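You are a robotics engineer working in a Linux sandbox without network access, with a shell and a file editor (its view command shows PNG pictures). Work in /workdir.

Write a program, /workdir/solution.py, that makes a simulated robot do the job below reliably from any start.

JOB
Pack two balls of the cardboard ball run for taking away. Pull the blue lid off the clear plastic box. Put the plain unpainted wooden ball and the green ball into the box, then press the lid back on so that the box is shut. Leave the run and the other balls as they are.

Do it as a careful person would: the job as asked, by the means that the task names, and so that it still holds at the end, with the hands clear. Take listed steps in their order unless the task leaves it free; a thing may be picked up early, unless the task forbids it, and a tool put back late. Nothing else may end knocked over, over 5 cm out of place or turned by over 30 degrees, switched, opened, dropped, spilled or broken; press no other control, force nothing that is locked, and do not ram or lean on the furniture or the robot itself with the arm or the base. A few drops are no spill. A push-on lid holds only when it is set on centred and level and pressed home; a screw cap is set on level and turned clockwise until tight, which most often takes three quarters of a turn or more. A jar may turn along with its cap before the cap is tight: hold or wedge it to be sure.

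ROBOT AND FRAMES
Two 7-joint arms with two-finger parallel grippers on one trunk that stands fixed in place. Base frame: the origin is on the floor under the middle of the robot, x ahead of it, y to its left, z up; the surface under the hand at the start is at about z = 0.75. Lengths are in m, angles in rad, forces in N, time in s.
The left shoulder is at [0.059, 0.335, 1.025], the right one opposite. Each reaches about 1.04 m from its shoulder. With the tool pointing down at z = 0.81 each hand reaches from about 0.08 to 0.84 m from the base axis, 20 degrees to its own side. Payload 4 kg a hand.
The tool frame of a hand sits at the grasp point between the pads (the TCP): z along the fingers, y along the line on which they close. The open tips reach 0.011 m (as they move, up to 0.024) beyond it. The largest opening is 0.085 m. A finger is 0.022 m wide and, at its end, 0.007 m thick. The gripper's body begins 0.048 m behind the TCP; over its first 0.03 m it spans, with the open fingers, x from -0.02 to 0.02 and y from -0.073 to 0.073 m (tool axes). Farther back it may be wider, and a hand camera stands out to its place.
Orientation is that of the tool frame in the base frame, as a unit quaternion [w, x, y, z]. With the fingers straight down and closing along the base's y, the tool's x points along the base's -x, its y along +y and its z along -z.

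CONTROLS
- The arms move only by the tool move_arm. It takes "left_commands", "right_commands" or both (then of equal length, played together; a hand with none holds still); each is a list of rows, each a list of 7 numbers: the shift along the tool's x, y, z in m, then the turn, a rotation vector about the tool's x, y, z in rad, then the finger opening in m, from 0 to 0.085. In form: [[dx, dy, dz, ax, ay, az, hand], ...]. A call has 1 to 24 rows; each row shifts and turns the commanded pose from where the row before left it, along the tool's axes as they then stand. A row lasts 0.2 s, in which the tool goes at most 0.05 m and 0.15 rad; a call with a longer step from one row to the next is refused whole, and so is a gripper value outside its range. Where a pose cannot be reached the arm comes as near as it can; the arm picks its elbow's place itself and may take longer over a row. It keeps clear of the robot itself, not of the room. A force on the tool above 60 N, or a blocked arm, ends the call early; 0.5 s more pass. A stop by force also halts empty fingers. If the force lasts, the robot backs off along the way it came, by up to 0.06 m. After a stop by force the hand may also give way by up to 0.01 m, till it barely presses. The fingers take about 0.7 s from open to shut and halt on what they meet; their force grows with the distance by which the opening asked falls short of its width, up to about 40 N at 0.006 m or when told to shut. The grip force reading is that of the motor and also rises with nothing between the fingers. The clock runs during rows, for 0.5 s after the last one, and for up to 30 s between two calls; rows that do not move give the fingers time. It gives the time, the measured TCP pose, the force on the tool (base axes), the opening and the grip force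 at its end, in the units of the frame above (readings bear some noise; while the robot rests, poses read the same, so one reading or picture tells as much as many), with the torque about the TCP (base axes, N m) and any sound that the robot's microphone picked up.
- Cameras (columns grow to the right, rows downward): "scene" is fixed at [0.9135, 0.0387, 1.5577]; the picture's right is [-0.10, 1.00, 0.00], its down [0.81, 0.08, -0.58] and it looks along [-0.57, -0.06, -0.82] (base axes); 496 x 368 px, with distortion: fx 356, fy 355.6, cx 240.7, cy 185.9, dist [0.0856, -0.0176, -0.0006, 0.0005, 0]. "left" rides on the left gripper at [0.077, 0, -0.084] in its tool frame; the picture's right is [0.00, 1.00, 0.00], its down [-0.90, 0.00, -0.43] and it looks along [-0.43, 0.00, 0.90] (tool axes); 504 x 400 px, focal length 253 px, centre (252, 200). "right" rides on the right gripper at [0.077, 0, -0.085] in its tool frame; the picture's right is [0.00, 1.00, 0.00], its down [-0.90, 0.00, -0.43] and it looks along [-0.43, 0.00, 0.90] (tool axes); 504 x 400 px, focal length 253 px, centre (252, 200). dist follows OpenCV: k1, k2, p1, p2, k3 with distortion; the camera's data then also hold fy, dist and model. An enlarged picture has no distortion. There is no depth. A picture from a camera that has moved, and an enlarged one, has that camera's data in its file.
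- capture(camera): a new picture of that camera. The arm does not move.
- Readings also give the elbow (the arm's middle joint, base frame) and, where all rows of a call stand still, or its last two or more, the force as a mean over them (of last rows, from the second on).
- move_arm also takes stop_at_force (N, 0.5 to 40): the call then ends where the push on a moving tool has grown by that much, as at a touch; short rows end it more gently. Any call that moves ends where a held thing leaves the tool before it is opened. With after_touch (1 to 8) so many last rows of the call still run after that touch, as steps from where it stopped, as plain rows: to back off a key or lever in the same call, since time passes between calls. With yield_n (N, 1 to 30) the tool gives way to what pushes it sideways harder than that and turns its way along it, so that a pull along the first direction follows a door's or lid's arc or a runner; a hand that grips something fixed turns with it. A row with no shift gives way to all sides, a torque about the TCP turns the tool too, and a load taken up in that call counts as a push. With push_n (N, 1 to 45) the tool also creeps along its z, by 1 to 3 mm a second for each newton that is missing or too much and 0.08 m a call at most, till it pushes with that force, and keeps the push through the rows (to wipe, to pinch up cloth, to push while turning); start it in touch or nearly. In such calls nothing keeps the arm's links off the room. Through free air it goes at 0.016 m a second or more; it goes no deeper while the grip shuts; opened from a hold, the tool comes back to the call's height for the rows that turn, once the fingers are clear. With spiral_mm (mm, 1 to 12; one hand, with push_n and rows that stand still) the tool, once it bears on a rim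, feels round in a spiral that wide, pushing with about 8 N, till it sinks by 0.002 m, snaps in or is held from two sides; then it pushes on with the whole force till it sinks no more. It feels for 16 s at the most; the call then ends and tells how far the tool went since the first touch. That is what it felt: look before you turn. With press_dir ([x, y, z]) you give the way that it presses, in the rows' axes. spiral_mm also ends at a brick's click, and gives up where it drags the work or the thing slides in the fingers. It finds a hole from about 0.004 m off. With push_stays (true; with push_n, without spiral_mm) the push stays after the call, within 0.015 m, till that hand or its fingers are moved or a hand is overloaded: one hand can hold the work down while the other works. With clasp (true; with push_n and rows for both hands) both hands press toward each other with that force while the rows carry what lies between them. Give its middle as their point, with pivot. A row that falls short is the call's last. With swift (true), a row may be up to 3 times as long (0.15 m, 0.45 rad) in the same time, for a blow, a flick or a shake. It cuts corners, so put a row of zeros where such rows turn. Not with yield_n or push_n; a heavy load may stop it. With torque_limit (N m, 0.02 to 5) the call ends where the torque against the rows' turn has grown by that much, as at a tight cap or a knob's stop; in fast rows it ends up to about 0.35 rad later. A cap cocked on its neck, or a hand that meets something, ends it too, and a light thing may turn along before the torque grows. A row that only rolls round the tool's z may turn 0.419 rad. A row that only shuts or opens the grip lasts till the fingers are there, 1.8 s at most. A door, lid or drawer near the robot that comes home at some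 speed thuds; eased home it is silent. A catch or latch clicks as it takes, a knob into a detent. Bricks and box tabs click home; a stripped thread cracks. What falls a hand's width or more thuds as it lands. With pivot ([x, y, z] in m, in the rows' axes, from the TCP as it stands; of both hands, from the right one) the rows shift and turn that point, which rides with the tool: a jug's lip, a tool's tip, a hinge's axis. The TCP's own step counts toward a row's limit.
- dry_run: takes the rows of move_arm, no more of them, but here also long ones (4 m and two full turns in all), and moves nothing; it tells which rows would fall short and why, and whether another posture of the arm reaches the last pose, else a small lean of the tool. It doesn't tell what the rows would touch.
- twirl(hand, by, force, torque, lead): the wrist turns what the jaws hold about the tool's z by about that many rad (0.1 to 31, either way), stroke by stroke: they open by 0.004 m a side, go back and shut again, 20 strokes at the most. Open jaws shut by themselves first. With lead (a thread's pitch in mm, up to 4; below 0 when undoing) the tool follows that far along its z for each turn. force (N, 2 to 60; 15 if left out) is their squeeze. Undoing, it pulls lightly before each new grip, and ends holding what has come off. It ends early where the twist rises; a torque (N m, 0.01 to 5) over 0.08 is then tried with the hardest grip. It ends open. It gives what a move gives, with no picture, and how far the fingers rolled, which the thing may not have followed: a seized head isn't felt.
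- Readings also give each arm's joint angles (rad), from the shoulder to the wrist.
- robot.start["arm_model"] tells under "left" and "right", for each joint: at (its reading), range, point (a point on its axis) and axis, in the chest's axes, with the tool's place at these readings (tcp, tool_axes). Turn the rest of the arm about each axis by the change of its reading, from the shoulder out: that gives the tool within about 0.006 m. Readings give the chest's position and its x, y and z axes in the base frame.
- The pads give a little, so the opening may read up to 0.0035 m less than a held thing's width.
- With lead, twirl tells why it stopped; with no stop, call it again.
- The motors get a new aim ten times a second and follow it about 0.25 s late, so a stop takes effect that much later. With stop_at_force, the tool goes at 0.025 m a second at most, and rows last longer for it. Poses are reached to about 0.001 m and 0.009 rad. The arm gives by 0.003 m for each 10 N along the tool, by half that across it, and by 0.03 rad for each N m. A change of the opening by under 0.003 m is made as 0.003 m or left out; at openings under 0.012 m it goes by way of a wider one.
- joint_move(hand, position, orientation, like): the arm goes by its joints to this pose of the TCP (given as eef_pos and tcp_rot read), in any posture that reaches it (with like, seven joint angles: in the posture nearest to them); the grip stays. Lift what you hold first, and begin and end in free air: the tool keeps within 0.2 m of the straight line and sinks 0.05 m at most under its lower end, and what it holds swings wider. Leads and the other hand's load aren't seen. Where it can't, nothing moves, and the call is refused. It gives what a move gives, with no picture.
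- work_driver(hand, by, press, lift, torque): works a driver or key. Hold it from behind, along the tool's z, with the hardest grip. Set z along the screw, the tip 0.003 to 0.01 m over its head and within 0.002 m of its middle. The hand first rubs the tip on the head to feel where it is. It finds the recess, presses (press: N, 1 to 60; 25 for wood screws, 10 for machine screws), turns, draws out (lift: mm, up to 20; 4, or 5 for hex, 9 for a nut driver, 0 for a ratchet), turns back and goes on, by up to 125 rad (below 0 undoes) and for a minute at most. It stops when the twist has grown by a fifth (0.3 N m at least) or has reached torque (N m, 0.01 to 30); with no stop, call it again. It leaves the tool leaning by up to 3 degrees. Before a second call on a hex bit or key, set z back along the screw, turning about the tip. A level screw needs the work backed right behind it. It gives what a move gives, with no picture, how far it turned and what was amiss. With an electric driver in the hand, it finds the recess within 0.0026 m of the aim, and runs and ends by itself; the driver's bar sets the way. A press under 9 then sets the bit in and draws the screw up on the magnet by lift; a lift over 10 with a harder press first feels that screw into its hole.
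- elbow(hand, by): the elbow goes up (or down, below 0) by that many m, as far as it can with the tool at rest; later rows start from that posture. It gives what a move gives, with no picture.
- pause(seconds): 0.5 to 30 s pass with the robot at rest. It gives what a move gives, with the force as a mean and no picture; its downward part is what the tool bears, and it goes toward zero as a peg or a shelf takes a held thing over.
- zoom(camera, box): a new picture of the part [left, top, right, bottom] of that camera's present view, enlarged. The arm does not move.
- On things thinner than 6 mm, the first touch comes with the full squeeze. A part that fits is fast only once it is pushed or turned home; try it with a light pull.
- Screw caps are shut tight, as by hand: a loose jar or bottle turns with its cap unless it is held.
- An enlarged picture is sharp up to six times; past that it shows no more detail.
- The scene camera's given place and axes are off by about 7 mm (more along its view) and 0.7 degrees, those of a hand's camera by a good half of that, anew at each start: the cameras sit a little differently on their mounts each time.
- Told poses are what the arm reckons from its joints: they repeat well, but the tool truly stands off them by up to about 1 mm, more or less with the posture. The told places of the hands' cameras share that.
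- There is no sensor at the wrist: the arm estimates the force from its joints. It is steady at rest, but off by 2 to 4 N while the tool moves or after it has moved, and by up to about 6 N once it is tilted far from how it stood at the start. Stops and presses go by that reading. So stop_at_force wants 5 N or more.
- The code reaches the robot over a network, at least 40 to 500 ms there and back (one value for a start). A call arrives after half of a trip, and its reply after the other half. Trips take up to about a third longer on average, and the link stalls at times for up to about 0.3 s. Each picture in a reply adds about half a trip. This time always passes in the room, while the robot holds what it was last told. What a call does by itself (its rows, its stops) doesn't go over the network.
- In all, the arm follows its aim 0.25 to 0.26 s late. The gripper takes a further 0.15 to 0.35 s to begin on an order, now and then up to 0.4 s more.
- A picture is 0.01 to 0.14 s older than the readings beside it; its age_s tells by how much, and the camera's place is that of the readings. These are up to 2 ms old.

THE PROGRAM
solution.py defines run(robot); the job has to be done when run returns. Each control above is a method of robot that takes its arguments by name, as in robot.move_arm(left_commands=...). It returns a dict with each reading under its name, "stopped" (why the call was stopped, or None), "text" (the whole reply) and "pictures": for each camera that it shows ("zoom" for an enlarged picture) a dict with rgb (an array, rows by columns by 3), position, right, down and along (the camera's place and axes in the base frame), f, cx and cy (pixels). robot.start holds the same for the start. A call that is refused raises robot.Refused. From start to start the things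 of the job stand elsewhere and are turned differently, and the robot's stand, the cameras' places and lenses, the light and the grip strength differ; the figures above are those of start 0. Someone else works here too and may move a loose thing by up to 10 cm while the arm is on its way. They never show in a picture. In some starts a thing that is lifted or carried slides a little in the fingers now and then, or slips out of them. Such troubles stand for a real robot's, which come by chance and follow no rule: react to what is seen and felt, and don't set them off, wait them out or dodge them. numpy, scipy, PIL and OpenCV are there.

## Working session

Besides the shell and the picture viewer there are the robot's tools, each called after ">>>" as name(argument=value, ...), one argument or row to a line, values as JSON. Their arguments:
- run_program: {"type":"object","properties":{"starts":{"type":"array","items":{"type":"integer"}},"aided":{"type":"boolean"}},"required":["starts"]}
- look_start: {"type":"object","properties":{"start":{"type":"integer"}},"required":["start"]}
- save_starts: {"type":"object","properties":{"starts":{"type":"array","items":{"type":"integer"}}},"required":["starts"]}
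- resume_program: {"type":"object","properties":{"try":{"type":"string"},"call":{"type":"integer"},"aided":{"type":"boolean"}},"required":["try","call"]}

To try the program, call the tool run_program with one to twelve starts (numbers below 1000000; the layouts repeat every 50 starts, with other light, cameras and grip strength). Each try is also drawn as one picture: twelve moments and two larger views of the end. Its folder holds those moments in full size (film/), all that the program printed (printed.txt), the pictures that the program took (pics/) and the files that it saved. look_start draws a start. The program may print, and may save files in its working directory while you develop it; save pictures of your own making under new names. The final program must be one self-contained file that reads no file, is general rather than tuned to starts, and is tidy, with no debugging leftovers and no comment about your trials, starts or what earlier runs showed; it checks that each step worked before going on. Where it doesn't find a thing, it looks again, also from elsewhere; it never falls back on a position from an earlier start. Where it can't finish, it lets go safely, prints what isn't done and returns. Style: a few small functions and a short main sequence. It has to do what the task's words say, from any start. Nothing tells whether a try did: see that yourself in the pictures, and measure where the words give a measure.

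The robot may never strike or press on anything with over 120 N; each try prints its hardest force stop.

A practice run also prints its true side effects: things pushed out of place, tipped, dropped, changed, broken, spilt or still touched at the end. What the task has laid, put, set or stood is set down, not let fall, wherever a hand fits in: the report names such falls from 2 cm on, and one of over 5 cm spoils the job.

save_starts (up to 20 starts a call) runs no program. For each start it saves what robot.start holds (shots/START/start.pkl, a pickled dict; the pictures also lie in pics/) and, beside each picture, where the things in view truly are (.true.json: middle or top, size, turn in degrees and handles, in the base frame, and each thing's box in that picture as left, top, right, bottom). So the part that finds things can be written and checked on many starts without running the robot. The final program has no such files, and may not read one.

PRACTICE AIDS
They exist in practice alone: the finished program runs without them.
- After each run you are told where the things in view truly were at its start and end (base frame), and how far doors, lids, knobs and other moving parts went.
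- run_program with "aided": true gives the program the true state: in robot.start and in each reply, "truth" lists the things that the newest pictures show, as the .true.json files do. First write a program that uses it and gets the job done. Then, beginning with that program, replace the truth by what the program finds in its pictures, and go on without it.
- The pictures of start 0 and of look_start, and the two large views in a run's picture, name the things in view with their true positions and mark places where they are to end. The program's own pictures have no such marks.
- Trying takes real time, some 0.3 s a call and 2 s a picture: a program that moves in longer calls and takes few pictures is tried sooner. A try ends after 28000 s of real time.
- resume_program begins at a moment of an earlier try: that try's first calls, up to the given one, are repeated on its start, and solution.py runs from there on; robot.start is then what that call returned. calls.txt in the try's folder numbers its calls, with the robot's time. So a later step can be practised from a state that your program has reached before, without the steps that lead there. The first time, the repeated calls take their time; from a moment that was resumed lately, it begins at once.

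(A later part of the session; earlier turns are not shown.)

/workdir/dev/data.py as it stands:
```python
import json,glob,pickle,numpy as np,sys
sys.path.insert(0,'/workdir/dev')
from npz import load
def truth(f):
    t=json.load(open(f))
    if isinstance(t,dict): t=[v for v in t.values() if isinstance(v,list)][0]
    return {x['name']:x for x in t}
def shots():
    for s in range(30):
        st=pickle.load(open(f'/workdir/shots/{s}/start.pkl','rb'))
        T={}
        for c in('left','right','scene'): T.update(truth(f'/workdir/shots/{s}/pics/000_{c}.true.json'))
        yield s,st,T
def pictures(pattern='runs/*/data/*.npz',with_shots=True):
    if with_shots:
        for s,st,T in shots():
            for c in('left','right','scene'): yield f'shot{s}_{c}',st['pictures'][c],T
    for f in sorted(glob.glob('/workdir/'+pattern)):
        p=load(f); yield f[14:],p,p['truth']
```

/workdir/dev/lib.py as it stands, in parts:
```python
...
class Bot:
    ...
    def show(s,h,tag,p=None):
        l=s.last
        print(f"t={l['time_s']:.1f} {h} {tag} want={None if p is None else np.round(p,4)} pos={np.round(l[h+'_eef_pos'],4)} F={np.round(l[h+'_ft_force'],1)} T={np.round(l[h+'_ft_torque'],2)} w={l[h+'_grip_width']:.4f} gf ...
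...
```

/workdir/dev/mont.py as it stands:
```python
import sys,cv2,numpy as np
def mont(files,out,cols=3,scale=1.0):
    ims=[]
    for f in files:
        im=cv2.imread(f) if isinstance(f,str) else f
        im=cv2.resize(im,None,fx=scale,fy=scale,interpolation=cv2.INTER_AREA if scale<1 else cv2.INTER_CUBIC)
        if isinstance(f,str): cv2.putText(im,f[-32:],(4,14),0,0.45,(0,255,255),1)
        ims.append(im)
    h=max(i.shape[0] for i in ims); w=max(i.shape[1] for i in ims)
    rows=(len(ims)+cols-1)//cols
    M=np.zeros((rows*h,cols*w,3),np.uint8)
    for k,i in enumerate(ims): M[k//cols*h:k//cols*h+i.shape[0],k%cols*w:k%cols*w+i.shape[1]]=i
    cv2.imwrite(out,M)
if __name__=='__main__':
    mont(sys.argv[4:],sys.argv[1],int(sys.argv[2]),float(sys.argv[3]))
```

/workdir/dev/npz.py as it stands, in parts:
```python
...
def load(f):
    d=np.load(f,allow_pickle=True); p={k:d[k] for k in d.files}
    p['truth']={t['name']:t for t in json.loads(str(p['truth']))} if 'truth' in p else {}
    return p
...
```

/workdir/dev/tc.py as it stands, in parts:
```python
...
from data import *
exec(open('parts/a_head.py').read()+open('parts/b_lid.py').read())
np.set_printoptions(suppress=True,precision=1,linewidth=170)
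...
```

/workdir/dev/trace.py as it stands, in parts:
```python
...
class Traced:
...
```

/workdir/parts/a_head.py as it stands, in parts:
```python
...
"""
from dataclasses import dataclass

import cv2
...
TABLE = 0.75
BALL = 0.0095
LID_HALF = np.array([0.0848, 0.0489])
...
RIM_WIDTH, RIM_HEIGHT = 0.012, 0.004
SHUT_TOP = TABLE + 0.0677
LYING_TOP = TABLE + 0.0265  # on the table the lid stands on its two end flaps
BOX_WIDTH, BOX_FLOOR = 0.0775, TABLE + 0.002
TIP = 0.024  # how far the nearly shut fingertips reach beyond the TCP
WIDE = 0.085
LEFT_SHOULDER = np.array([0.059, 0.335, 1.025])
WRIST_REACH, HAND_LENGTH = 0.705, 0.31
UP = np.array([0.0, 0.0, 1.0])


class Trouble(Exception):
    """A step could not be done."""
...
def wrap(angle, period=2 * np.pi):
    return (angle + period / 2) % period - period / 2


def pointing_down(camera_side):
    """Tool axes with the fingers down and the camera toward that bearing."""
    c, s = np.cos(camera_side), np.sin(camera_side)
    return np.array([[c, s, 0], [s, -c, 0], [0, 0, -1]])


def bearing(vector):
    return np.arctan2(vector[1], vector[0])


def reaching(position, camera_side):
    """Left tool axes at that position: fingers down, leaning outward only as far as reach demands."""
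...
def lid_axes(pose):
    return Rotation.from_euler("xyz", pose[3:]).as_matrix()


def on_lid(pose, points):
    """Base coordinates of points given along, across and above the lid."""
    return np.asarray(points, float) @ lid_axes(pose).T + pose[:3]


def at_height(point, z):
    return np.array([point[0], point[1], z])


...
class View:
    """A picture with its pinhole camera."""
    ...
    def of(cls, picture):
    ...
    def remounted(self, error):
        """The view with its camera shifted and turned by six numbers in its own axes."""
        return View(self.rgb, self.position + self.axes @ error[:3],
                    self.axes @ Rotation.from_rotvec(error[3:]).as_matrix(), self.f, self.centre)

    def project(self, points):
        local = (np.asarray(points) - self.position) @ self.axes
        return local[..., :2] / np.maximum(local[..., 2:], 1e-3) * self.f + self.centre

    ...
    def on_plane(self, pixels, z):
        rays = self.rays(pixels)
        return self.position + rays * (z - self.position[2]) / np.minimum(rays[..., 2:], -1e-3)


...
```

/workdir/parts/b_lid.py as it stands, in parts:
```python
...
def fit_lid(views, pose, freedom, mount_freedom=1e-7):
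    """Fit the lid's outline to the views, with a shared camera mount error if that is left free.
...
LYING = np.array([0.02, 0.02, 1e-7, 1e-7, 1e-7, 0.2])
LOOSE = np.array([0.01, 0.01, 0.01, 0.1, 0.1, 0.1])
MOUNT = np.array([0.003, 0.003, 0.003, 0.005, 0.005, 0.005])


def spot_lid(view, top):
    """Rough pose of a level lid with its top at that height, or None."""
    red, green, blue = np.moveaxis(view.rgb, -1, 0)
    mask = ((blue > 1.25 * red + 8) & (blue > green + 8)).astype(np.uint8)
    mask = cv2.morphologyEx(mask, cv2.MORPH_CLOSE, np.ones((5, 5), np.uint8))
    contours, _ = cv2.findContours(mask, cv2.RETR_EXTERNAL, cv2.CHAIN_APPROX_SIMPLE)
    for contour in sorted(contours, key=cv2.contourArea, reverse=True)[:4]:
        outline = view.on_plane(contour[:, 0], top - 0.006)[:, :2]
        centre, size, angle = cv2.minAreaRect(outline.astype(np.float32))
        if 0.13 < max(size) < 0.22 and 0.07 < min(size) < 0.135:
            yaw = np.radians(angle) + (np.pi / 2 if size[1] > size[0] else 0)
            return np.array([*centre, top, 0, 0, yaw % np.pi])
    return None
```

```bash
cd /workdir; python3 - <<'E'
import re
a=open('parts/a_head.py').read()
a=a.replace('''from dataclasses import dataclass
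''','''from contextlib import suppress
from dataclasses import dataclass
''')
a=a.replace('''BOX_WIDTH, BOX_FLOOR = 0.0775, TABLE + 0.002
TIP = 0.024  # how far the nearly shut fingertips reach beyond the TCP
WIDE = 0.085
''','''BOX_WIDTH, BOX_FLOOR = 0.0775, TABLE + 0.0035

TIP = 0.024  # how far the nearly shut fingertips reach beyond the TCP
WIDE, NARROW = 0.085, 0.028
CLEAR, HIGH = TABLE + 0.15, TABLE + 0.26  # heights of the TCP for travelling and for searching
''')
a=a.replace('''UP = np.array([0.0, 0.0, 1.0])
''','''UP = np.array([0.0, 0.0, 1.0])
TRIES = 6
''')
a=a.replace('''def at_height(point, z):''','''def shifted(pose, along=0.0, across=0.0, up=0.0):
    return np.r_[on_lid(pose, [along, across, up]), pose[3:]]


def beside(pose, points):
    """How far points lie outside the lid's footprint; below 0 within it."""
    local = (np.asarray(points) - pose[:3]) @ lid_axes(pose)
    return np.max(np.abs(local[..., :2]) - LID_HALF, axis=-1)


def misalignment(pose, other):
    """Roughly how far a lid's ends are from lying plumb above the other lid's."""
    return max(np.abs(pose - other)[:2].max(), LID_HALF[0] * np.abs(pose - other)[3:].max())


def at_height(point, z):''')
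open('parts/a_head.py','w').write(a)
b=open('parts/b_lid.py').read()
b=b.replace("MOUNT = np.array([0.003, 0.003, 0.003, 0.005, 0.005, 0.005])","MOUNT = np.array([0.003, 0.003, 0.006, 0.002, 0.002, 0.001])")
b=b.replace('''def spot_lid(view, top):
    """Rough pose of a level lid with its top at that height, or None."""''','''def spot_lid(view, top, heading):
    """Rough pose of a level lid with its top at that height and its yaw nearest the heading, or None."""''')
b=b.replace("yaw % np.pi])","heading + wrap(yaw - heading, np.pi)])")
b+='''def see_lid(view, heading):
    """The lid's pose, whether it lies on the box or on the table, or None."""
    guesses = (spot_lid(view, top, heading) for top in (SHUT_TOP, LYING_TOP))
    fits = [fit_lid([view], guess, LOOSE) for guess in guesses if guess is not None]
    pose, _, support = max(fits, key=lambda fit: fit[2], default=(None, None, 0))
    return pose if support > 0.4 else None


'''
open('parts/b_lid.py','w').write(b)
E
cat > parts/c_ball.py <<'E'
# ---------------------------------------------------------------- seeing the balls and the bare table

def is_wooden(red, green, blue):
    return (green > 0.68 * red) & (green < 1.02 * red) & (blue > 0.5 * green) & (blue < 0.9 * green) & (red > 45)


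def is_green(red, green, blue):
    return (green > 1.15 * red + 3) & (green > 1.15 * blue + 3)


def is_table(red, green, blue):
    return (red > 1.6 * blue + 5) & (red > green) | (green > 215) & (red > blue + 10)


BALL_COLOURS = {"wooden ball": is_wooden, "green ball": is_green}


def pick(image, pixels):
    """Values of a three-channel image at rows of fractional pixels, channel first."""
    parts = np.array_split(pixels.astype(np.float32), len(pixels) // 30000 + 1)
    return np.moveaxis(np.concatenate([cv2.remap(image, part, None, cv2.INTER_LINEAR) for part in parts]), -1, 0)


def clutter(views, points):
    """Share of a grid of points on the table that none of the views shows bare."""
    return np.mean(~np.any([is_table(*pick(view.rgb, view.project(points))) for view in views], axis=0))


def circles(view, centres, scale, count):
    """Pixels round each ball's middle, at that share of its outline's radius."""
    rays = centres - view.position
    first = np.cross(view.axes[:, 1], rays)
    second = np.cross(rays, first)
    first, second = (v[:, None] / np.linalg.norm(v, axis=1)[:, None, None] for v in (first, second))
    angles = np.linspace(0, 2 * np.pi, count, endpoint=False)[:, None]
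    return view.project(centres[:, None] + scale * BALL * (np.cos(angles) * first + np.sin(angles) * second))


def ball_scores(view, centres, name, blur, count):
    """From 0 to 1 for each centre: is there a ball's outline round it, filled with that ball's colour?"""
    red, green, blue = np.moveaxis(np.log(cv2.GaussianBlur(view.rgb, (0, 0), blur) + 15), -1, 0)
    tints = np.float32(blur) * np.dstack([green, 3 * (green - red), 1.5 * (blue - green)])
    outline = circles(view, centres, 1.0, count)
    down, right = (pick(slope, outline) for slope in np.gradient(tints, axis=(0, 1)))
    tangent = np.moveaxis(np.roll(outline, 1, axis=1) - np.roll(outline, -1, axis=1), -1, 0)
    u, v = tangent / np.linalg.norm(tangent, axis=0)
    across, along = np.linalg.norm(right * v - down * u, axis=0), np.linalg.norm(right * u + down * v, axis=0)
    edges = np.maximum(across - 1.5 * along, 0)
    inside = np.concatenate([circles(view, centres, scale, 8) for scale in (0.35, 0.7)], axis=1)
    filled = BALL_COLOURS[name](*pick(view.rgb, inside)).mean(axis=1)
    return (edges / (edges + 0.02)).mean(axis=1) * np.minimum(filled / 0.7, 1)


def spot_balls(view, name):
    """Rough places, best first, of round things of that ball's size and colour."""
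    rows, columns = np.nonzero(BALL_COLOURS[name](*cv2.split(cv2.blur(view.rgb, (5, 5)))))
    centres = view.on_plane(np.column_stack([columns, rows]), TABLE + 2 * BALL)
    centres = centres[np.linalg.norm(centres - view.position, axis=1) < view.f * BALL / 4]
    if not len(centres):
        return []
    scores, found = ball_scores(view, centres, name, 1.0, 20), []
    while len(found) < 3 and scores.max() > 0.55:
        found.append(centres[scores.argmax()])
        scores[np.linalg.norm(centres - found[-1], axis=1) < 2 * BALL] = 0
    return found


def fit_ball(view, centre, name):
    """The ball's middle from its outline in an enlarged view, and how well it shows there."""
    grid = np.stack(np.meshgrid(*[np.arange(-5, 6)] * 3), -1).reshape(-1, 3)
    for step in (0.0005, 0.00015, 0.00005):
        ray = centre - view.position
        farther = 1 + grid[:, 2:] * step / BALL / 2
        centres = view.position + (ray + step * grid[:, :2] @ view.axes.T[:2]) * farther
        scores = ball_scores(view, centres, name, max(1.5, 0.7 * step * view.f / np.linalg.norm(ray)), 48)
        centre = centres[scores.argmax()]
    return centre, scores.max()


E
cat > parts/d_hand.py <<'E'
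# ---------------------------------------------------------------- the hands

class Hand:
    """One arm with its gripper and camera."""

    def __init__(self, robot, side):
        self.robot, self.side = robot, side
        self.opening, self.load = WIDE, 0.0
        self.mount = np.zeros(6)
        self.sounds = ""
        self.take(robot.start)

    def take(self, reply):
        """Note a reply's readings and sounds; tell whether the call was stopped."""
        self.position = np.array(reply[self.side + "_eef_pos"], float)
        self.axes = Rotation.from_quat(np.roll(reply[self.side + "_tcp_rot"], -1)).as_matrix()
        self.width = reply[self.side + "_grip_width"]
        self.sounds += " ".join(line for line in reply["text"].splitlines() if line.startswith("heard"))
        if self.width < self.load - 0.006:
            self.load = 0.0
            raise Trouble(f"the {self.side} hand lost what it held")
        return bool(reply["stopped"])

    def play(self, rows, **options):
        for first in range(0, len(rows), 24):
            commands = [[*map(float, row), float(self.opening)] for row in rows[first:first + 24]]
            if self.take(self.robot.move_arm(**{self.side + "_commands": commands}, **options)):
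                return True
        return False

    def rows_to(self, position, axes, step):
        """Equal rows along the straight line from the present pose."""
        shift = (position - self.position) @ self.axes
        turn = Rotation.from_matrix(self.axes.T @ axes).as_rotvec()
        count = int(max(np.linalg.norm(shift) / step, np.linalg.norm(turn) / 0.12)) + 1
        return [np.r_[shift @ Rotation.from_rotvec(turn * k / count).as_matrix(), turn] / count
                for k in range(count)]

    def move(self, position, axes, step=0.03, within=0.003):
        """Go to a pose through free air, correcting until it is reached."""
        for _ in range(4):
            stopped = self.play(self.rows_to(position, axes, step))
            miss = np.linalg.norm(position - self.position)
            turn = Rotation.from_matrix(self.axes.T @ axes).magnitude()
            if miss < within and turn < 8 * within or stopped and miss > 0.01:
                break
        if miss > 0.01 or turn > 0.08:
            raise Trouble(f"the {self.side} hand did not get to {np.round(position, 3)}")

    def feel(self, position, axes, force=6, step=0.003):
        """Go slowly to a pose; tell whether the hand touched something on the way."""
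        return self.play(self.rows_to(position, axes, step), stop_at_force=force)

    def ease(self, position, axes, within=0.003):
        """Go to a pose close to things, giving up at a touch."""
        if self.feel(position, axes, force=10, step=0.005):
            raise Trouble(f"something is in the {self.side} hand's way")
        if np.linalg.norm(position - self.position) > within:
            self.move(position, axes, within=within)

    def rise(self, z):
        if self.position[2] < z - 0.005:
            self.move(at_height(self.position, z), self.axes, step=0.02, within=0.006)

    def travel(self, position, axes, within=0.003):
        """Go to a pose by way of the height that clears the things on the table."""
        self.rise(CLEAR)
        self.move(at_height(position, max(position[2], CLEAR)), axes)
        if position[2] < CLEAR:
            self.ease(position, axes, within)

    def jaws(self, opening):
        self.opening, self.load = opening, 0.0
        self.play([np.zeros(6)])

    def grip(self, width, what):
        """Shut on a thing of known width and keep watch on it from then on."""
        self.jaws(max(width - 0.02, 0))
        if abs(self.width - width) > 0.004:
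            raise Trouble(f"the {self.side} hand did not get hold of {what}")
        self.load = self.width

    def let_go(self):
        """Set down what is held, open and draw back."""
        if self.load:
            with suppress(Trouble):
                self.feel(at_height(self.position, TABLE + TIP - 0.003), self.axes)
        self.release()

    def release(self):
        if self.opening < self.width - 0.003:
            self.jaws(np.clip(self.width + 0.012, NARROW, WIDE))
        if self.position[2] < CLEAR - 0.01:
            self.move(self.position - 0.07 * self.axes[:, 2], self.axes, step=0.015, within=0.02)
        self.rise(CLEAR)

    def look(self):
        self.take(self.robot.pause(seconds=0.5))
        reply = self.robot.capture(camera=self.side)
        return View.of(reply["pictures"][self.side]).remounted(self.mount)

    def look_closer(self, view, point):
        """An enlarged view of the part of the present view around a point."""
        size = np.array(view.rgb.shape[1::-1])
        half = np.round(size / 10)
        corner = np.clip(np.round(view.project(point)) - half, 0, size - 2 * half)
        reply = self.robot.zoom(camera=self.side, box=[int(v) for v in (*corner, *(corner + 2 * half))])
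        return View.of(reply["pictures"]["zoom"]).remounted(self.mount)


E
cat > parts/e_find.py <<'E'
# ---------------------------------------------------------------- finding things

SEARCH_PLACES = [(0.17, 0.1), (0.03, 0.03), (0.03, 0.33), (-0.1, 0.1), (0.18, 0.33), (-0.1, 0.33)]


def search(hand, centre, see, what):
    """Look from where the hand is, then from above places round the centre, till `see` finds the thing."""
    outward = 1 if hand.side == "left" else -1
    for place in [None] + SEARCH_PLACES:
        if place:
            position = at_height(centre[:2] + np.multiply(place, [1, outward]), HIGH)
            hand.travel(position, reaching(position, np.pi) if outward > 0 else pointing_down(np.pi))
        found = see(hand.look())
        if found is not None:
            return found
    raise Trouble(f"{what} is nowhere to be seen")


def over_lid(lid):
    """The pose from which a hand's camera has the whole lid in view."""
    return at_height(on_lid(lid, [0.02, -0.025, 0]), lid[2] + 0.13), pointing_down(lid[5] + np.pi / 2)


def find_lid(left, box, lid):
    """Measure the lid from right above it, beginning where it was last known."""
    for _ in range(4):
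        left.travel(*over_lid(lid))
        lid = search(left, box, lambda view: see_lid(view, box[5]), "the lid")
        if np.linalg.norm(over_lid(lid)[0] - left.position) < 0.025:
            return lid
    raise Trouble("the lid does not keep its place")


def watch_lid(right, expected):
    """The lid's pose on or over the box as the holding hand sees it, or None if it is not about there."""
    pose, _, support = fit_lid([right.look()], expected, LOOSE)
    return pose if support > 0.3 else None


def find_ball(left, box, name):
    def see(view):
        for rough in spot_balls(view, name):
            ball, score = fit_ball(left.look_closer(view, rough), rough, name)
            if score > 0.6 and TABLE < ball[2] < TABLE + 0.05:
                return ball
        return None

    return search(left, box, see, "the " + name)


def calibrate(hand, poses, heading):
    """Correct the hand camera's mount from views of the shut lid; give the lid's pose and the views."""
    hand.mount, views = np.zeros(6), []
    for pose in poses:
        hand.travel(*pose)
        views.append(hand.look())
    rough = spot_lid(views[0], SHUT_TOP, heading)
    if rough is None:
        raise Trouble("the lid is out of sight")
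    lid, mount, support = fit_lid(views, rough, LYING, MOUNT)
    if support < 0.5 or np.abs(mount[:2]).max() > 0.015:
        raise Trouble("the views of the lid disagree")
    hand.mount = mount
    return lid, [view.remounted(mount) for view in views]


E
cat > parts/f_job.py <<'E'
# ---------------------------------------------------------------- opening the box

def holding_pose(lid, back=0.0, up=0.0):
    """The right hand round the box's end, below the lid, its camera looking along the lid."""
    axes = pointing_down(lid[5]) @ Rotation.from_rotvec([0, np.radians(70), 0]).as_matrix()
    return at_height(on_lid(lid, [-0.052 - back, 0, 0]), TABLE + 0.022 + up), axes


def hold_box(right, home):
    """Take the box by one end; give the shut lid's pose, which stands for the box from then on."""
    lid = search(right, home, lambda view: see_lid(view, np.pi / 3), "the box")
    lid[2:5] = SHUT_TOP, 0, 0
    lid, _ = calibrate(right, [over_lid(lid), holding_pose(lid, 0.09, 0.07)], lid[5])
    right.ease(*holding_pose(lid, 0.065, 0.005))
    now, _, support = fit_lid([right.look()], lid, LYING)
    if support < 0.4 or misalignment(now, lid) > 0.01:
        raise Trouble("the box has moved")
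    right.move(*holding_pose(now, 0.055), within=0.001)
    right.ease(*holding_pose(now))
    right.grip(BOX_WIDTH, "the box")
    box = watch_lid(right, now)
    if box is None or misalignment(box, now) > 0.01:
        raise Trouble("the box sits badly in the hand")
    return box


def choose_lid_place(left, box):
    """Look at the box from two sides and pick a bare patch of table next to it."""
    second = on_lid(box, [0.03, 0.043, 0.13]), pointing_down(box[5] + np.pi)
    _, views = calibrate(left, [over_lid(box), second], box[5])
    places = [np.r_[at_height(on_lid(box, [along, across, 0]), LYING_TOP), 0, 0, box[5]]
              for along, across in ((0.04, 0.125), (0.12, 0.125), (0.2, 0.02), (0.08, -0.125))]
    grid = np.stack(np.meshgrid(*[np.linspace(-h, h, 40) for h in LID_HALF + 0.01], TABLE - LYING_TOP), -1)
    return min(places, key=lambda place: max(clutter(views, on_lid(place, grid[:, :, 0])), 0.005))


def pinch_lid(left, lid, at_end):
    """Pinch the raised rim: at the far end, over the flap that carries a lying lid, or at a long side."""
    spot = [LID_HALF[0] - RIM_WIDTH / 2, 0] if at_end else [0.003, LID_HALF[1] - RIM_WIDTH / 2]
    axes = lid_axes(lid) @ pointing_down(np.pi / 2 if at_end else np.pi)
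    position = on_lid(lid, [*spot, TIP - RIM_HEIGHT])
    left.opening = NARROW
    left.travel(position - 0.012 * axes[:, 2], axes, within=0.001)
    left.feel(position + 0.003 * axes[:, 2], axes)
    left.grip(RIM_WIDTH, "the lid's rim")


def carrying(left, lid, goal):
    """The tool pose that brings the held lid from its present pose to the goal."""
    turn = lid_axes(goal) @ lid_axes(lid).T
    return goal[:3] + turn @ (left.position - lid[:3]), turn @ left.axes


def lies_aside(lid, box):
    return lid[2] < LYING_TOP + 0.008 and beside(box, lid[:3]) > 0.03


def take_lid_off(left, right, box, place):
    """Pull the lid straight up and lay it on the table."""
    lid = find_lid(left, box, box)
    if lies_aside(lid, box):
        return lid
    pinch_lid(left, lid, at_end=misalignment(lid, box) > 0.005)
    lifted = np.r_[at_height(lid, SHUT_TOP + 0.028), lid[3:]]
    left.move(*carrying(left, lid, lifted), step=0.004)
    lid = watch_lid(right, lifted)
    if lid is None:
        raise Trouble("the lid did not come up with the hand")
    path = [shifted(box, along=0.03, up=0.035), shifted(place, up=SHUT_TOP + 0.035 - LYING_TOP),
            shifted(place, up=0.012), shifted(place, up=-0.006)]
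    off, across, low, down = (carrying(left, lid, goal) for goal in path)
    left.ease(*off)
    left.move(*across, step=0.02)
    left.ease(*low)
    left.feel(*down)
    left.release()
    lid = find_lid(left, box, place)
    if not lies_aside(lid, box):
        raise Trouble("the lid does not lie on the table")
    return lid


# ---------------------------------------------------------------- packing the balls

def in_box(ball, box):
    return beside(box, ball) < -BALL and ball[2] < BOX_FLOOR + 3 * BALL


def camera_side(ball, box):
    """The hand's turn for a ball: an easy one for the wrist that keeps the fingers off the box."""
    def crowding(side):
        fingers = ball + np.outer([-0.055, 0.055], pointing_down(side)[:, 1])
        return max(0.01 - beside(box, fingers).min(), 0)

    return min(bearing(LEFT_SHOULDER - ball) % (2 * np.pi) + np.radians(np.arange(10, 190, 15)), key=crowding)


def take_ball(left, box, name, ball):
    """Measure the ball from close by, take it and lift it."""
    left.opening = 0.034
    for _ in range(4):
        side = camera_side(ball, box)
        axes = reaching(ball + 0.03 * UP, side)
        hover = ball - 0.095 * axes[:, 2]
        left.travel(hover, reaching(hover, side))
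        expected, ball = ball, find_ball(left, box, name)
        if np.linalg.norm(ball - expected) < 0.02 and np.linalg.norm(hover - left.position) < 0.02:
            break
    else:
        raise Trouble(f"the {name} does not keep its place")
    left.ease(ball - 0.04 * axes[:, 2], axes, within=0.001)
    if left.feel(ball - 0.011 * axes[:, 2], axes):
        if (ball - left.position) @ axes[:, 2] > TIP:
            raise Trouble(f"the fingers do not get round the {name}")
        left.move(left.position + 0.0015 * UP, axes)
    left.grip(2 * BALL, "the " + name)
    left.move(hover, reaching(hover, side), step=0.015)


def pack_ball(left, box, name, packed):
    """Set the ball down in the box, clear of those packed before; give its place there."""
    ball = find_ball(left, box, name)
    if in_box(ball, box):
        return ball
    take_ball(left, box, name, ball)
    spot = max(on_lid(box, [[0.028, 0, 0], [-0.012, 0, 0]]),
               key=lambda spot: sum(np.linalg.norm((spot - other)[:2]) for other in packed))
    axes = pointing_down(box[5] + np.pi / 2)
    left.move(at_height(spot, SHUT_TOP + 0.055), axes, step=0.025)
    left.ease(at_height(spot, BOX_FLOOR + TIP + 0.012), axes)
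    left.feel(at_height(spot, BOX_FLOOR + TIP - 0.008), axes)
    left.jaws(NARROW)
    left.rise(CLEAR)
    ball = find_ball(left, box, name)
    if not in_box(ball, box):
        raise Trouble(f"the {name} is not in the box")
    return ball


# ---------------------------------------------------------------- shutting the box

def sits_on(lid, box):
    return lid is not None and misalignment(lid, box) < 0.002 and abs(lid[2] - box[2]) < 0.0025


def set_lid_on(left, right, box, lid):
    """Fetch the lid and lower it over the box's edge, centred and level as the holding hand sees it."""
    lid = find_lid(left, box, lid)
    pinch_lid(left, lid, at_end=True)
    path = [np.r_[at_height(lid, max(SHUT_TOP + 0.04, lid[2] + 0.015)), lid[3:]],
            shifted(box, along=0.02, up=0.04), shifted(box, along=0.01, up=0.026)]
    lifted, across, low = (carrying(left, lid, goal) for goal in path)
    left.ease(*lifted)
    left.move(*across, step=0.02)
    left.ease(*low)
    goal = path[-1]
    for _ in range(10):
        lid = watch_lid(right, goal)
        if lid is None:
            raise Trouble("the lid is not over the box")
        height, miss = lid[2] - box[2], misalignment(lid, box)
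        if height < 0.005:
            break
        if miss > 0.003:
            goal = shifted(box, up=0.026)
        else:
            goal = shifted(box, up=0.003 if miss < 0.0008 and height < 0.017 else 0.014)
        left.feel(*carrying(left, lid, goal), step=0.002)
    left.release()


def shut_box(left, right, box, lid):
    """Set the lid on unless it sits there, then press it home in its middle."""
    if not sits_on(watch_lid(right, box), box):
        left.sounds = ""
        set_lid_on(left, right, box, lid)
        if not sits_on(watch_lid(right, box), box):
            raise Trouble("the lid does not sit level on the box")
    axes, panel = pointing_down(box[5] + np.pi / 2), on_lid(box, [0.003, 0, TIP - RIM_HEIGHT])
    left.opening = 0.0
    left.travel(panel + 0.012 * UP, axes)
    left.feel(panel - 0.005 * UP, axes, step=0.002)
    left.play([np.zeros(6)] * 10, push_n=25)
    left.rise(CLEAR)
    lid = watch_lid(right, box)
    if not sits_on(lid, box) or "snap" not in left.sounds and lid[2] > box[2] + 0.0005:
        raise Trouble("the lid has not snapped shut")


# ---------------------------------------------------------------- the job

def persist(step, hand, *arguments):
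    """Repeat a step until its own checks pass; each try begins with a fresh look."""
    for _ in range(TRIES):
        try:
            return step(hand, *arguments)
        except Trouble as trouble:
            print(f"{step.__name__}: {trouble}")
            hand.let_go()
    raise Trouble(f"{step.__name__} failed {TRIES} times")


def run(robot):
    left, right = Hand(robot, "left"), Hand(robot, "right")
    undone = ["pull the lid off", *(f"put the {name} in" for name in BALL_COLOURS), "press the lid on"]
    try:
        left.move(left.position + [0, 0.1, 0], left.axes)
        box = persist(hold_box, right, right.position)
        place = persist(choose_lid_place, left, box)
        lid = persist(take_lid_off, left, right, box, place)
        undone.pop(0)
        packed = []
        for name in BALL_COLOURS:
            packed.append(persist(pack_ball, left, box, name, packed))
            undone.pop(0)
        persist(shut_box, left, right, box, lid)
        print("Both balls are in the box and it is shut.")
    except (Trouble, robot.Refused) as trouble:
        print(f"Stopped: {trouble}. Not done: {', '.join(undone)}.")
    for withdraw in (left.let_go, right.release):
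        with suppress(Trouble, robot.Refused):
            withdraw()
E
cat > dev/hook.py <<'E'

# ---- development hooks
import builtins as _b, sys as _sys
_log=open('trace.txt','w')
_print=_b.print
def tprint(*a): _print(*a,file=_log,flush=True)
def print(*a):
    tprint(*a)
    if a and not str(a[0]).startswith('  '): _print(*a)
np.set_printoptions(suppress=True,precision=4,linewidth=170)
def _spy(name,show):
    f=globals()[name]
    def g(*a,**k):
        r=f(*a,**k); tprint('    '+name,show(r,*a)); return r
    g.__name__=name; globals()[name]=g
_spy('fit_ball',lambda r,v,c,n:f'{n} {r[0]} {r[1]:.2f}')
_spy('fit_lid',lambda r,*a:f'{r[0]} {r[2]:.2f}'+(f' mount {r[1]}' if len(a)>3 else ''))
_spy('clutter',lambda r,*a:r)
_spy('misalignment',lambda r,p,o:f'{r:.4f} {(p-o)*1000}')
for _n in ('hold_box','choose_lid_place','take_lid_off','pack_ball','set_lid_on','shut_box'): _spy(_n,lambda r,*a:f'DONE {r}')
_run=run
def run(robot): _run(Traced(robot))
E
cat > dev/build.sh <<'E'
#!/bin/bash
cd /workdir
if [ "$1" = final ]; then cat parts/[a-f]_*.py > solution.py; else cat parts/[a-f]_*.py dev/trace.py dev/hook.py $2 > solution.py; fi
python3 -m py_compile solution.py && (python3 -m pyflakes solution.py 2>/dev/null; wc -l solution.py)
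E
chmod +x dev/build.sh; dev/build.sh dev
cat > dev/tt.py <<'E'
import sys,time; sys.path.insert(0,'dev')
from data import *
from mont import mont
exec(open('parts/a_head.py').read()+open('parts/c_ball.py').read())
ims=[]
for r in ['011_start1','012_start21']+[f'014_start{k}' for k in(2,5,8,14,23)]:
    for f in sorted(glob.glob(f'runs/{r}/data/*left_left.npz'))[1:3]:
        v=View.of(load(f)); m=is_table(*cv2.split(v.rgb)); im=v.rgb.astype(np.uint8)[...,::-1].copy()
        im[~m]=im[~m]//2+np.array([100,0,100],np.uint8); ims.append(im)
mont(ims,'view/a.png',5,0.6)
for n,p,T in pictures(with_shots=False,pattern='runs/01[24]*/data/*zoom.npz'):
    v=View.of(p)
    k=min([k for k in BALL_COLOURS if k in T],key=lambda k:np.linalg.norm(v.project(np.array(T[k]['centre']))-[252,200]))
    prev=sorted(glob.glob('runs/'+n.split('/')[0]+'/data/*left_left.npz')); prev=[q for q in prev if q.split('/')[-1]<n.split('/')[-1]][-1]
    g=spot_balls(View.of(load(prev)),k)[0]
    c,s=fit_ball(v,g,k); print(n,k,np.round((c-T[k]['centre'])@v.axes*1000,1),round(s,2))
E
python3 dev/tt.py
```

```text
761 solution.py
012_start21/data/055_left_zoom.npz wooden ball [ 1.9  2.8 -0.7] 0.9
012_start21/data/080_left_zoom.npz green ball [1.1 3.  1.6] 0.97
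014_start14/data/057_left_zoom.npz wooden ball [ 5.2  4.4 -4.5] 0.88
014_start14/data/082_left_zoom.npz green ball [ 4.3  4.1 -1.3] 0.97
014_start2/data/057_left_zoom.npz wooden ball [  0.7  -0.2 -17. ] 0.89
014_start2/data/085_left_zoom.npz green ball [  0.    0.  -13.1] 0.97
014_start23/data/056_left_zoom.npz wooden ball [-2.   0.8  1.4] 0.88
014_start23/data/081_left_zoom.npz green ball [-2.1  0.7  3.8] 0.97
014_start5/data/059_left_zoom.npz wooden ball [ 2.5 -2.6  2.5] 0.92
014_start5/data/084_left_zoom.npz green ball [ 2.2 -2.2  6.7] 0.97
014_start8/data/057_left_zoom.npz wooden ball [3.4 0.  3.3] 0.89
014_start8/data/084_left_zoom.npz green ball [2.1 0.9 8. ] 0.97
```

View /workdir/view/a.png

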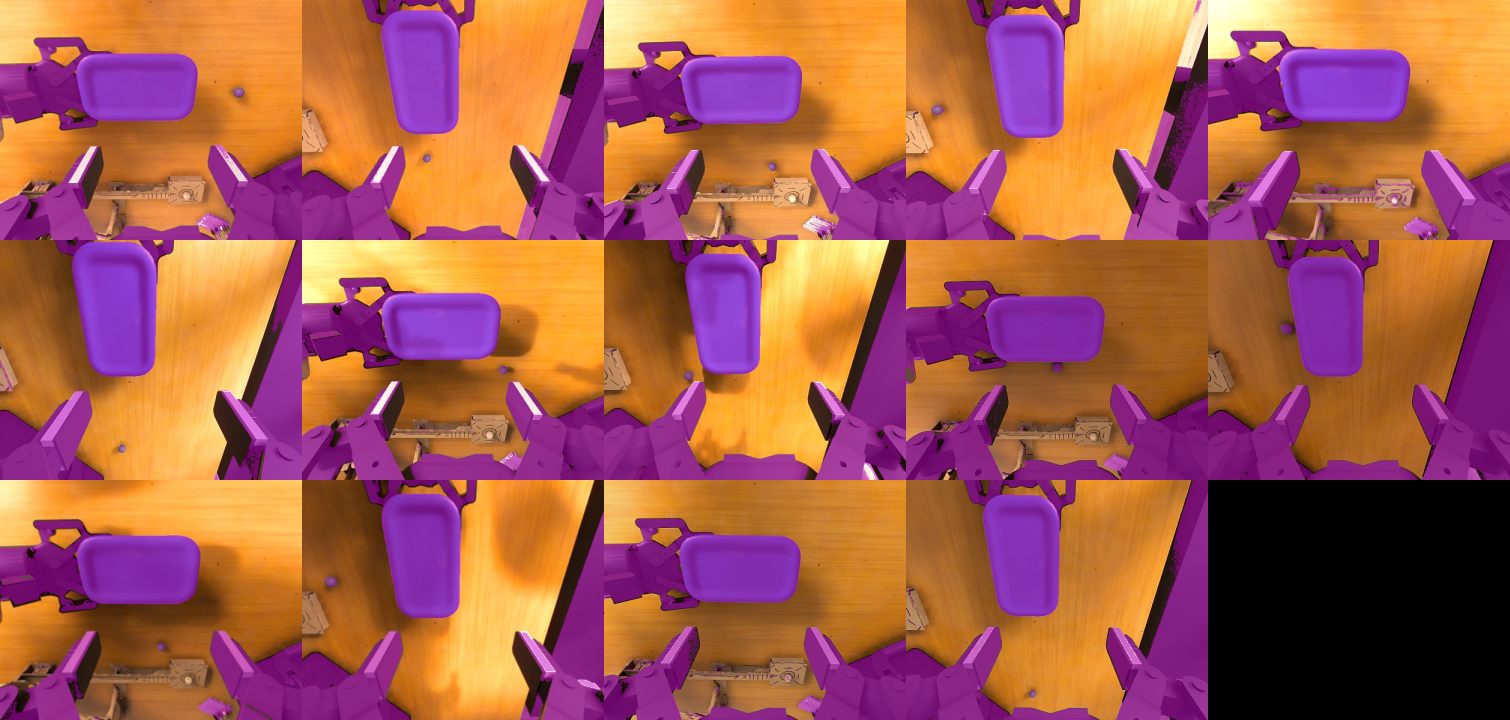

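>>> run_program(
  starts=[8,13,2],
  aided=true,
)

```text
start 8: the program ran to its end; ended at 239 s after 156 calls; force stops 0; side effects: none; picture: runs/017_start8/film.png
truly, at the start (base frame, m): stock box middle [0.45, -0.15, 0.78], turned -90.0 degrees; wooden ball middle [0.724, -0.043, 0.778], turned -90.0 degrees; green ball middle [0.54, -0.133, 0.759], turned 178.0 degrees; lid middle [0.45, -0.15, 0.809], turned -90.0 degrees; left arrow key middle [0.661, 0.203, 0.854], slid to -0.0 (shut 0.0, open 0.002); space key middle [0.625, 0.254, 0.854], slid to -0.0 (shut 0.0, open 0.002); up arrow key middle [0.673, 0.186, 0.854], slid to -0.0 (shut 0.0, open 0.002); craft stick middle [0.495, -0.55, 0.751], turned -78.0 degrees; down arrow key middle [0.684, 0.169, 0.854], slid to -0.0 (shut 0.0, open 0.002); carrying handle middle [0.627, 0.192, 0.793], turned to 0.0 degrees (shut 0.0, open 90.0); right arrow key middle [0.696, 0.152, 0.854], slid to -0.0 (shut 0.0, open 0.002); alt key middle [0.589, 0.306, 0.854], slid to -0.0 (shut 0.0, open 0.002); fn key middle [0.577, 0.323, 0.854], slid to -0.0 (shut 0.0, open 0.002); M key middle [0.661, 0.242, 0.854], slid to -0.0 (shut 0.0, open 0.002); comma key middle [0.671, 0.228, 0.854], slid to -0.0 (shut 0.0, open 0.002); N key middle [0.652, 0.256, 0.854], slid to -0.0 (shut 0.0, open 0.002)
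truly, at the end (base frame, m): stock box middle [0.451, -0.149, 0.78], turned -90.0 degrees; wooden ball middle [0.452, -0.123, 0.763], turned -88.0 degrees; green ball middle [0.451, -0.164, 0.763], turned -147.0 degrees; lid middle [0.451, -0.149, 0.809], turned -89.0 degrees; cardboard ball run middle [0.808, -0.271, 0.855], turned -90.0 degrees; right arrow key middle [0.696, 0.152, 0.854], slid to -0.0 (shut 0.0, open 0.002); down arrow key middle [0.684, 0.169, 0.854], slid to -0.0 (shut 0.0, open 0.002); carrying handle middle [0.627, 0.192, 0.793], turned to 0.0 degrees (shut 0.0, open 90.0); up arrow key middle [0.673, 0.186, 0.854], slid to -0.0 (shut 0.0, open 0.002); left arrow key middle [0.661, 0.203, 0.854], slid to -0.0 (shut 0.0, open 0.002); right shift key middle [0.708, 0.175, 0.854], slid to -0.0 (shut 0.0, open 0.002); slash key middle [0.69, 0.201, 0.854], slid to -0.0 (shut 0.0, open 0.002); full stop key middle [0.68, 0.215, 0.854], slid to -0.0 (shut 0.0, open 0.002); enter key middle [0.729, 0.185, 0.854], slid to -0.0 (shut 0.0, open 0.002); comma key middle [0.671, 0.228, 0.854], slid to -0.0 (shut 0.0, open 0.002); space key middle [0.625, 0.254, 0.854], slid to -0.0 (shut 0.0, open 0.002)
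truly, parts that move: left arrow key slides from 0 (shut) to 2 (open) mm: -0 at the start, -0 to -0 on the way, -0 at the end; space key slides from 0 (shut) to 2 (open) mm: -0 at the start, -0 to -0 on the way, -0 at the end; up arrow key slides from 0 (shut) to 2 (open) mm: -0 at the start, -0 to -0 on the way, -0 at the end; down arrow key slides from 0 (shut) to 2 (open) mm: -0 at the start, -0 to -0 on the way, -0 at the end; carrying handle turns from 0 (shut) to 90 (open) degrees: 0 at the start, 0 to 0 on the way, 0 at the end; right arrow key slides from 0 (shut) to 2 (open) mm: -0 at the start, -0 to -0 on the way, -0 at the end; alt key slides from 0 (shut) to 2 (open) mm: -0 at the start, -0 to -0 on the way, -0 at the end; fn key slides from 0 (shut) to 2 (open) mm: -0 at the start, -0 to -0 on the way, -0 at the end
shut_box: the left hand lost what it held
shut_box: the left hand lost what it held
Both balls are in the box and it is shut.

start 13: the program ran to its end; ended at 91 s after 55 calls; force stops 0; side effects: none; picture: runs/017_start13/film.png
truly, at the start (base frame, m): stock box middle [0.45, -0.15, 0.78], turned -90.0 degrees; wooden ball middle [0.724, -0.043, 0.778], turned -90.0 degrees; green ball middle [0.601, -0.159, 0.759], turned -118.0 degrees; lid middle [0.45, -0.15, 0.809], turned -90.0 degrees; space key middle [0.625, 0.254, 0.854], slid to -0.0 (shut 0.0, open 0.002); left arrow key middle [0.661, 0.203, 0.854], slid to -0.0 (shut 0.0, open 0.002); up arrow key middle [0.673, 0.186, 0.854], slid to -0.0 (shut 0.0, open 0.002); alt key middle [0.589, 0.306, 0.854], slid to -0.0 (shut 0.0, open 0.002); down arrow key middle [0.684, 0.169, 0.854], slid to -0.0 (shut 0.0, open 0.002); fn key middle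 [0.577, 0.323, 0.854], slid to -0.0 (shut 0.0, open 0.002); N key middle [0.652, 0.256, 0.854], slid to -0.0 (shut 0.0, open 0.002); M key middle [0.661, 0.242, 0.854], slid to -0.0 (shut 0.0, open 0.002); B key middle [0.642, 0.269, 0.854], slid to -0.0 (shut 0.0, open 0.002); comma key middle [0.671, 0.228, 0.854], slid to -0.0 (shut 0.0, open 0.002); right arrow key middle [0.696, 0.152, 0.854], slid to -0.0 (shut 0.0, open 0.002); V key middle [0.633, 0.283, 0.854], slid to -0.0 (shut 0.0, open 0.002)
truly, at the end (base frame, m): stock box middle [0.45, -0.15, 0.78], turned -90.0 degrees; wooden ball middle [0.724, -0.043, 0.778], turned -90.0 degrees; green ball middle [0.601, -0.159, 0.759], turned -118.0 degrees; lid middle [0.45, -0.15, 0.809], turned -90.0 degrees; alt key middle [0.589, 0.306, 0.854], slid to -0.0 (shut 0.0, open 0.002); fn key middle [0.577, 0.323, 0.854], slid to -0.0 (shut 0.0, open 0.002); ctrl key middle [0.565, 0.34, 0.854], slid to -0.0 (shut 0.0, open 0.002); space key middle [0.625, 0.254, 0.854], slid to -0.0 (shut 0.0, open 0.002); Z key middle [0.604, 0.324, 0.854], slid to -0.0 (shut 0.0, open 0.002); X key middle [0.613, 0.31, 0.854], slid to -0.0 (shut 0.0, open 0.002); left shift key middle [0.588, 0.346, 0.854], slid to -0.0 (shut 0.0, open 0.002); C key middle [0.623, 0.296, 0.854], slid to -0.0 (shut 0.0, open 0.002); V key middle [0.633, 0.283, 0.854], slid to -0.0 (shut 0.0, open 0.002); B key middle [0.642, 0.269, 0.854], slid to -0.0 (shut 0.0, open 0.002); N key middle [0.652, 0.256, 0.854], slid to -0.0 (shut 0.0, open 0.002); left arrow key middle [0.661, 0.203, 0.854], slid to -0.0 (shut 0.0, open 0.002)
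truly, parts that move: space key slides from 0 (shut) to 2 (open) mm: -0 at the start, -0 to -0 on the way, -0 at the end; left arrow key slides from 0 (shut) to 2 (open) mm: -0 at the start, -0 to -0 on the way, -0 at the end; up arrow key slides from 0 (shut) to 2 (open) mm: -0 at the start, -0 to -0 on the way, -0 at the end; alt key slides from 0 (shut) to 2 (open) mm: -0 at the start, -0 to -0 on the way, -0 at the end; down arrow key slides from 0 (shut) to 2 (open) mm: -0 at the start, -0 to -0 on the way, -0 at the end; fn key slides from 0 (shut) to 2 (open) mm: -0 at the start, -0 to -0 on the way, -0 at the end; N key slides from 0 (shut) to 2 (open) mm: -0 at the start, -0 to -0 on the way, -0 at the end; M key slides from 0 (shut) to 2 (open) mm: -0 at the start, -0 to -0 on the way, -0 at the end
hold_box: the right hand did not get to [ 0.449 -0.289  0.9  ]
hold_box: the right hand did not get to [ 0.452 -0.289  0.9  ]
hold_box: the right hand did not get to [ 0.451 -0.289  0.9  ]
hold_box: the right hand did not get to [ 0.452 -0.289  0.9  ]
hold_box: the right hand did not get to [ 0.451 -0.289  0.9  ]
hold_box: the right hand did not get to [ 0.452 -0.289  0.9  ]
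Stopped: hold_box failed 6 times. Not done: pull the lid off, put the wooden ball in, put the green ball in, press the lid on.

start 2: the program ran to its end; ended at 303 s after 251 calls; force stops 0; side effects: none; picture: runs/017_start2/film.png
truly, at the start (base frame, m): stock box middle [0.45, -0.1, 0.78], turned -90.0 degrees; wooden ball middle [0.724, 0.007, 0.778], turned -90.0 degrees; green ball middle [0.48, 0.244, 0.759], turned 170.0 degrees; lid middle [0.45, -0.1, 0.809], turned -90.0 degrees; space key middle [0.625, 0.304, 0.854], slid to -0.0 (shut 0.0, open 0.002); alt key middle [0.589, 0.356, 0.854], slid to -0.0 (shut 0.0, open 0.002); fn key middle [0.577, 0.373, 0.854], slid to -0.0 (shut 0.0, open 0.002); ctrl key middle [0.565, 0.39, 0.854], slid to -0.0 (shut 0.0, open 0.002); left arrow key middle [0.661, 0.253, 0.854], slid to -0.0 (shut 0.0, open 0.002); V key middle [0.633, 0.333, 0.854], slid to -0.0 (shut 0.0, open 0.002); C key middle [0.623, 0.346, 0.854], slid to -0.0 (shut 0.0, open 0.002); B key middle [0.642, 0.319, 0.854], slid to -0.0 (shut 0.0, open 0.002); up arrow key middle [0.673, 0.236, 0.854], slid to -0.0 (shut 0.0, open 0.002); X key middle [0.613, 0.36, 0.854], slid to -0.0 (shut 0.0, open 0.002); N key middle [0.652, 0.306, 0.854], slid to -0.0 (shut 0.0, open 0.002); Z key middle [0.604, 0.374, 0.854], slid to -0.0 (shut 0.0, open 0.002)
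truly, at the end (base frame, m): stock box middle [0.449, -0.099, 0.78], turned -90.0 degrees; wooden ball middle [0.448, -0.07, 0.763], turned -79.0 degrees; green ball middle [0.48, 0.244, 0.759], turned 170.0 degrees; lid middle [0.326, -0.058, 0.768], turned -91.0 degrees; ctrl key middle [0.565, 0.39, 0.854], slid to -0.0 (shut 0.0, open 0.002); fn key middle [0.577, 0.373, 0.854], slid to -0.0 (shut 0.0, open 0.002); alt key middle [0.589, 0.356, 0.854], slid to -0.0 (shut 0.0, open 0.002); craft stick middle [0.495, -0.5, 0.751], turned -78.0 degrees; space key middle [0.625, 0.304, 0.854], slid to -0.0 (shut 0.0, open 0.002); left shift key middle [0.588, 0.396, 0.854], slid to -0.0 (shut 0.0, open 0.002); Z key middle [0.604, 0.374, 0.854], slid to -0.0 (shut 0.0, open 0.002); X key middle [0.613, 0.36, 0.854], slid to -0.0 (shut 0.0, open 0.002); C key middle [0.623, 0.346, 0.854], slid to -0.0 (shut 0.0, open 0.002); V key middle [0.633, 0.333, 0.854], slid to -0.0 (shut 0.0, open 0.002); B key middle [0.642, 0.319, 0.854], slid to -0.0 (shut 0.0, open 0.002); N key middle [0.652, 0.306, 0.854], slid to -0.0 (shut 0.0, open 0.002)
truly, parts that move: space key slides from 0 (shut) to 2 (open) mm: -0 at the start, -0 to -0 on the way, -0 at the end; alt key slides from 0 (shut) to 2 (open) mm: -0 at the start, -0 to -0 on the way, -0 at the end; fn key slides from 0 (shut) to 2 (open) mm: -0 at the start, -0 to -0 on the way, -0 at the end; ctrl key slides from 0 (shut) to 2 (open) mm: -0 at the start, -0 to -0 on the way, -0 at the end; left arrow key slides from 0 (shut) to 2 (open) mm: -0 at the start, -0 to -0 on the way, -0 at the end; V key slides from 0 (shut) to 2 (open) mm: -0 at the start, -0 to -0 on the way, -0 at the end; C key slides from 0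 (shut) to 2 (open) mm: -0 at the start, -0 to -0 on the way, -0 at the end; B key slides from 0 (shut) to 2 (open) mm: -0 at the start, -0 to -0 on the way, -0 at the end
take_lid_off: the lid did not come up with the hand
pack_ball: the green ball is nowhere to be seen
pack_ball: the green ball is nowhere to be seen
pack_ball: the green ball is nowhere to be seen
pack_ball: the green ball is nowhere to be seen
pack_ball: the green ball is nowhere to be seen
pack_ball: the green ball is nowhere to be seen
Stopped: pack_ball failed 6 times. Not done: put the green ball in, press the lid on.
```

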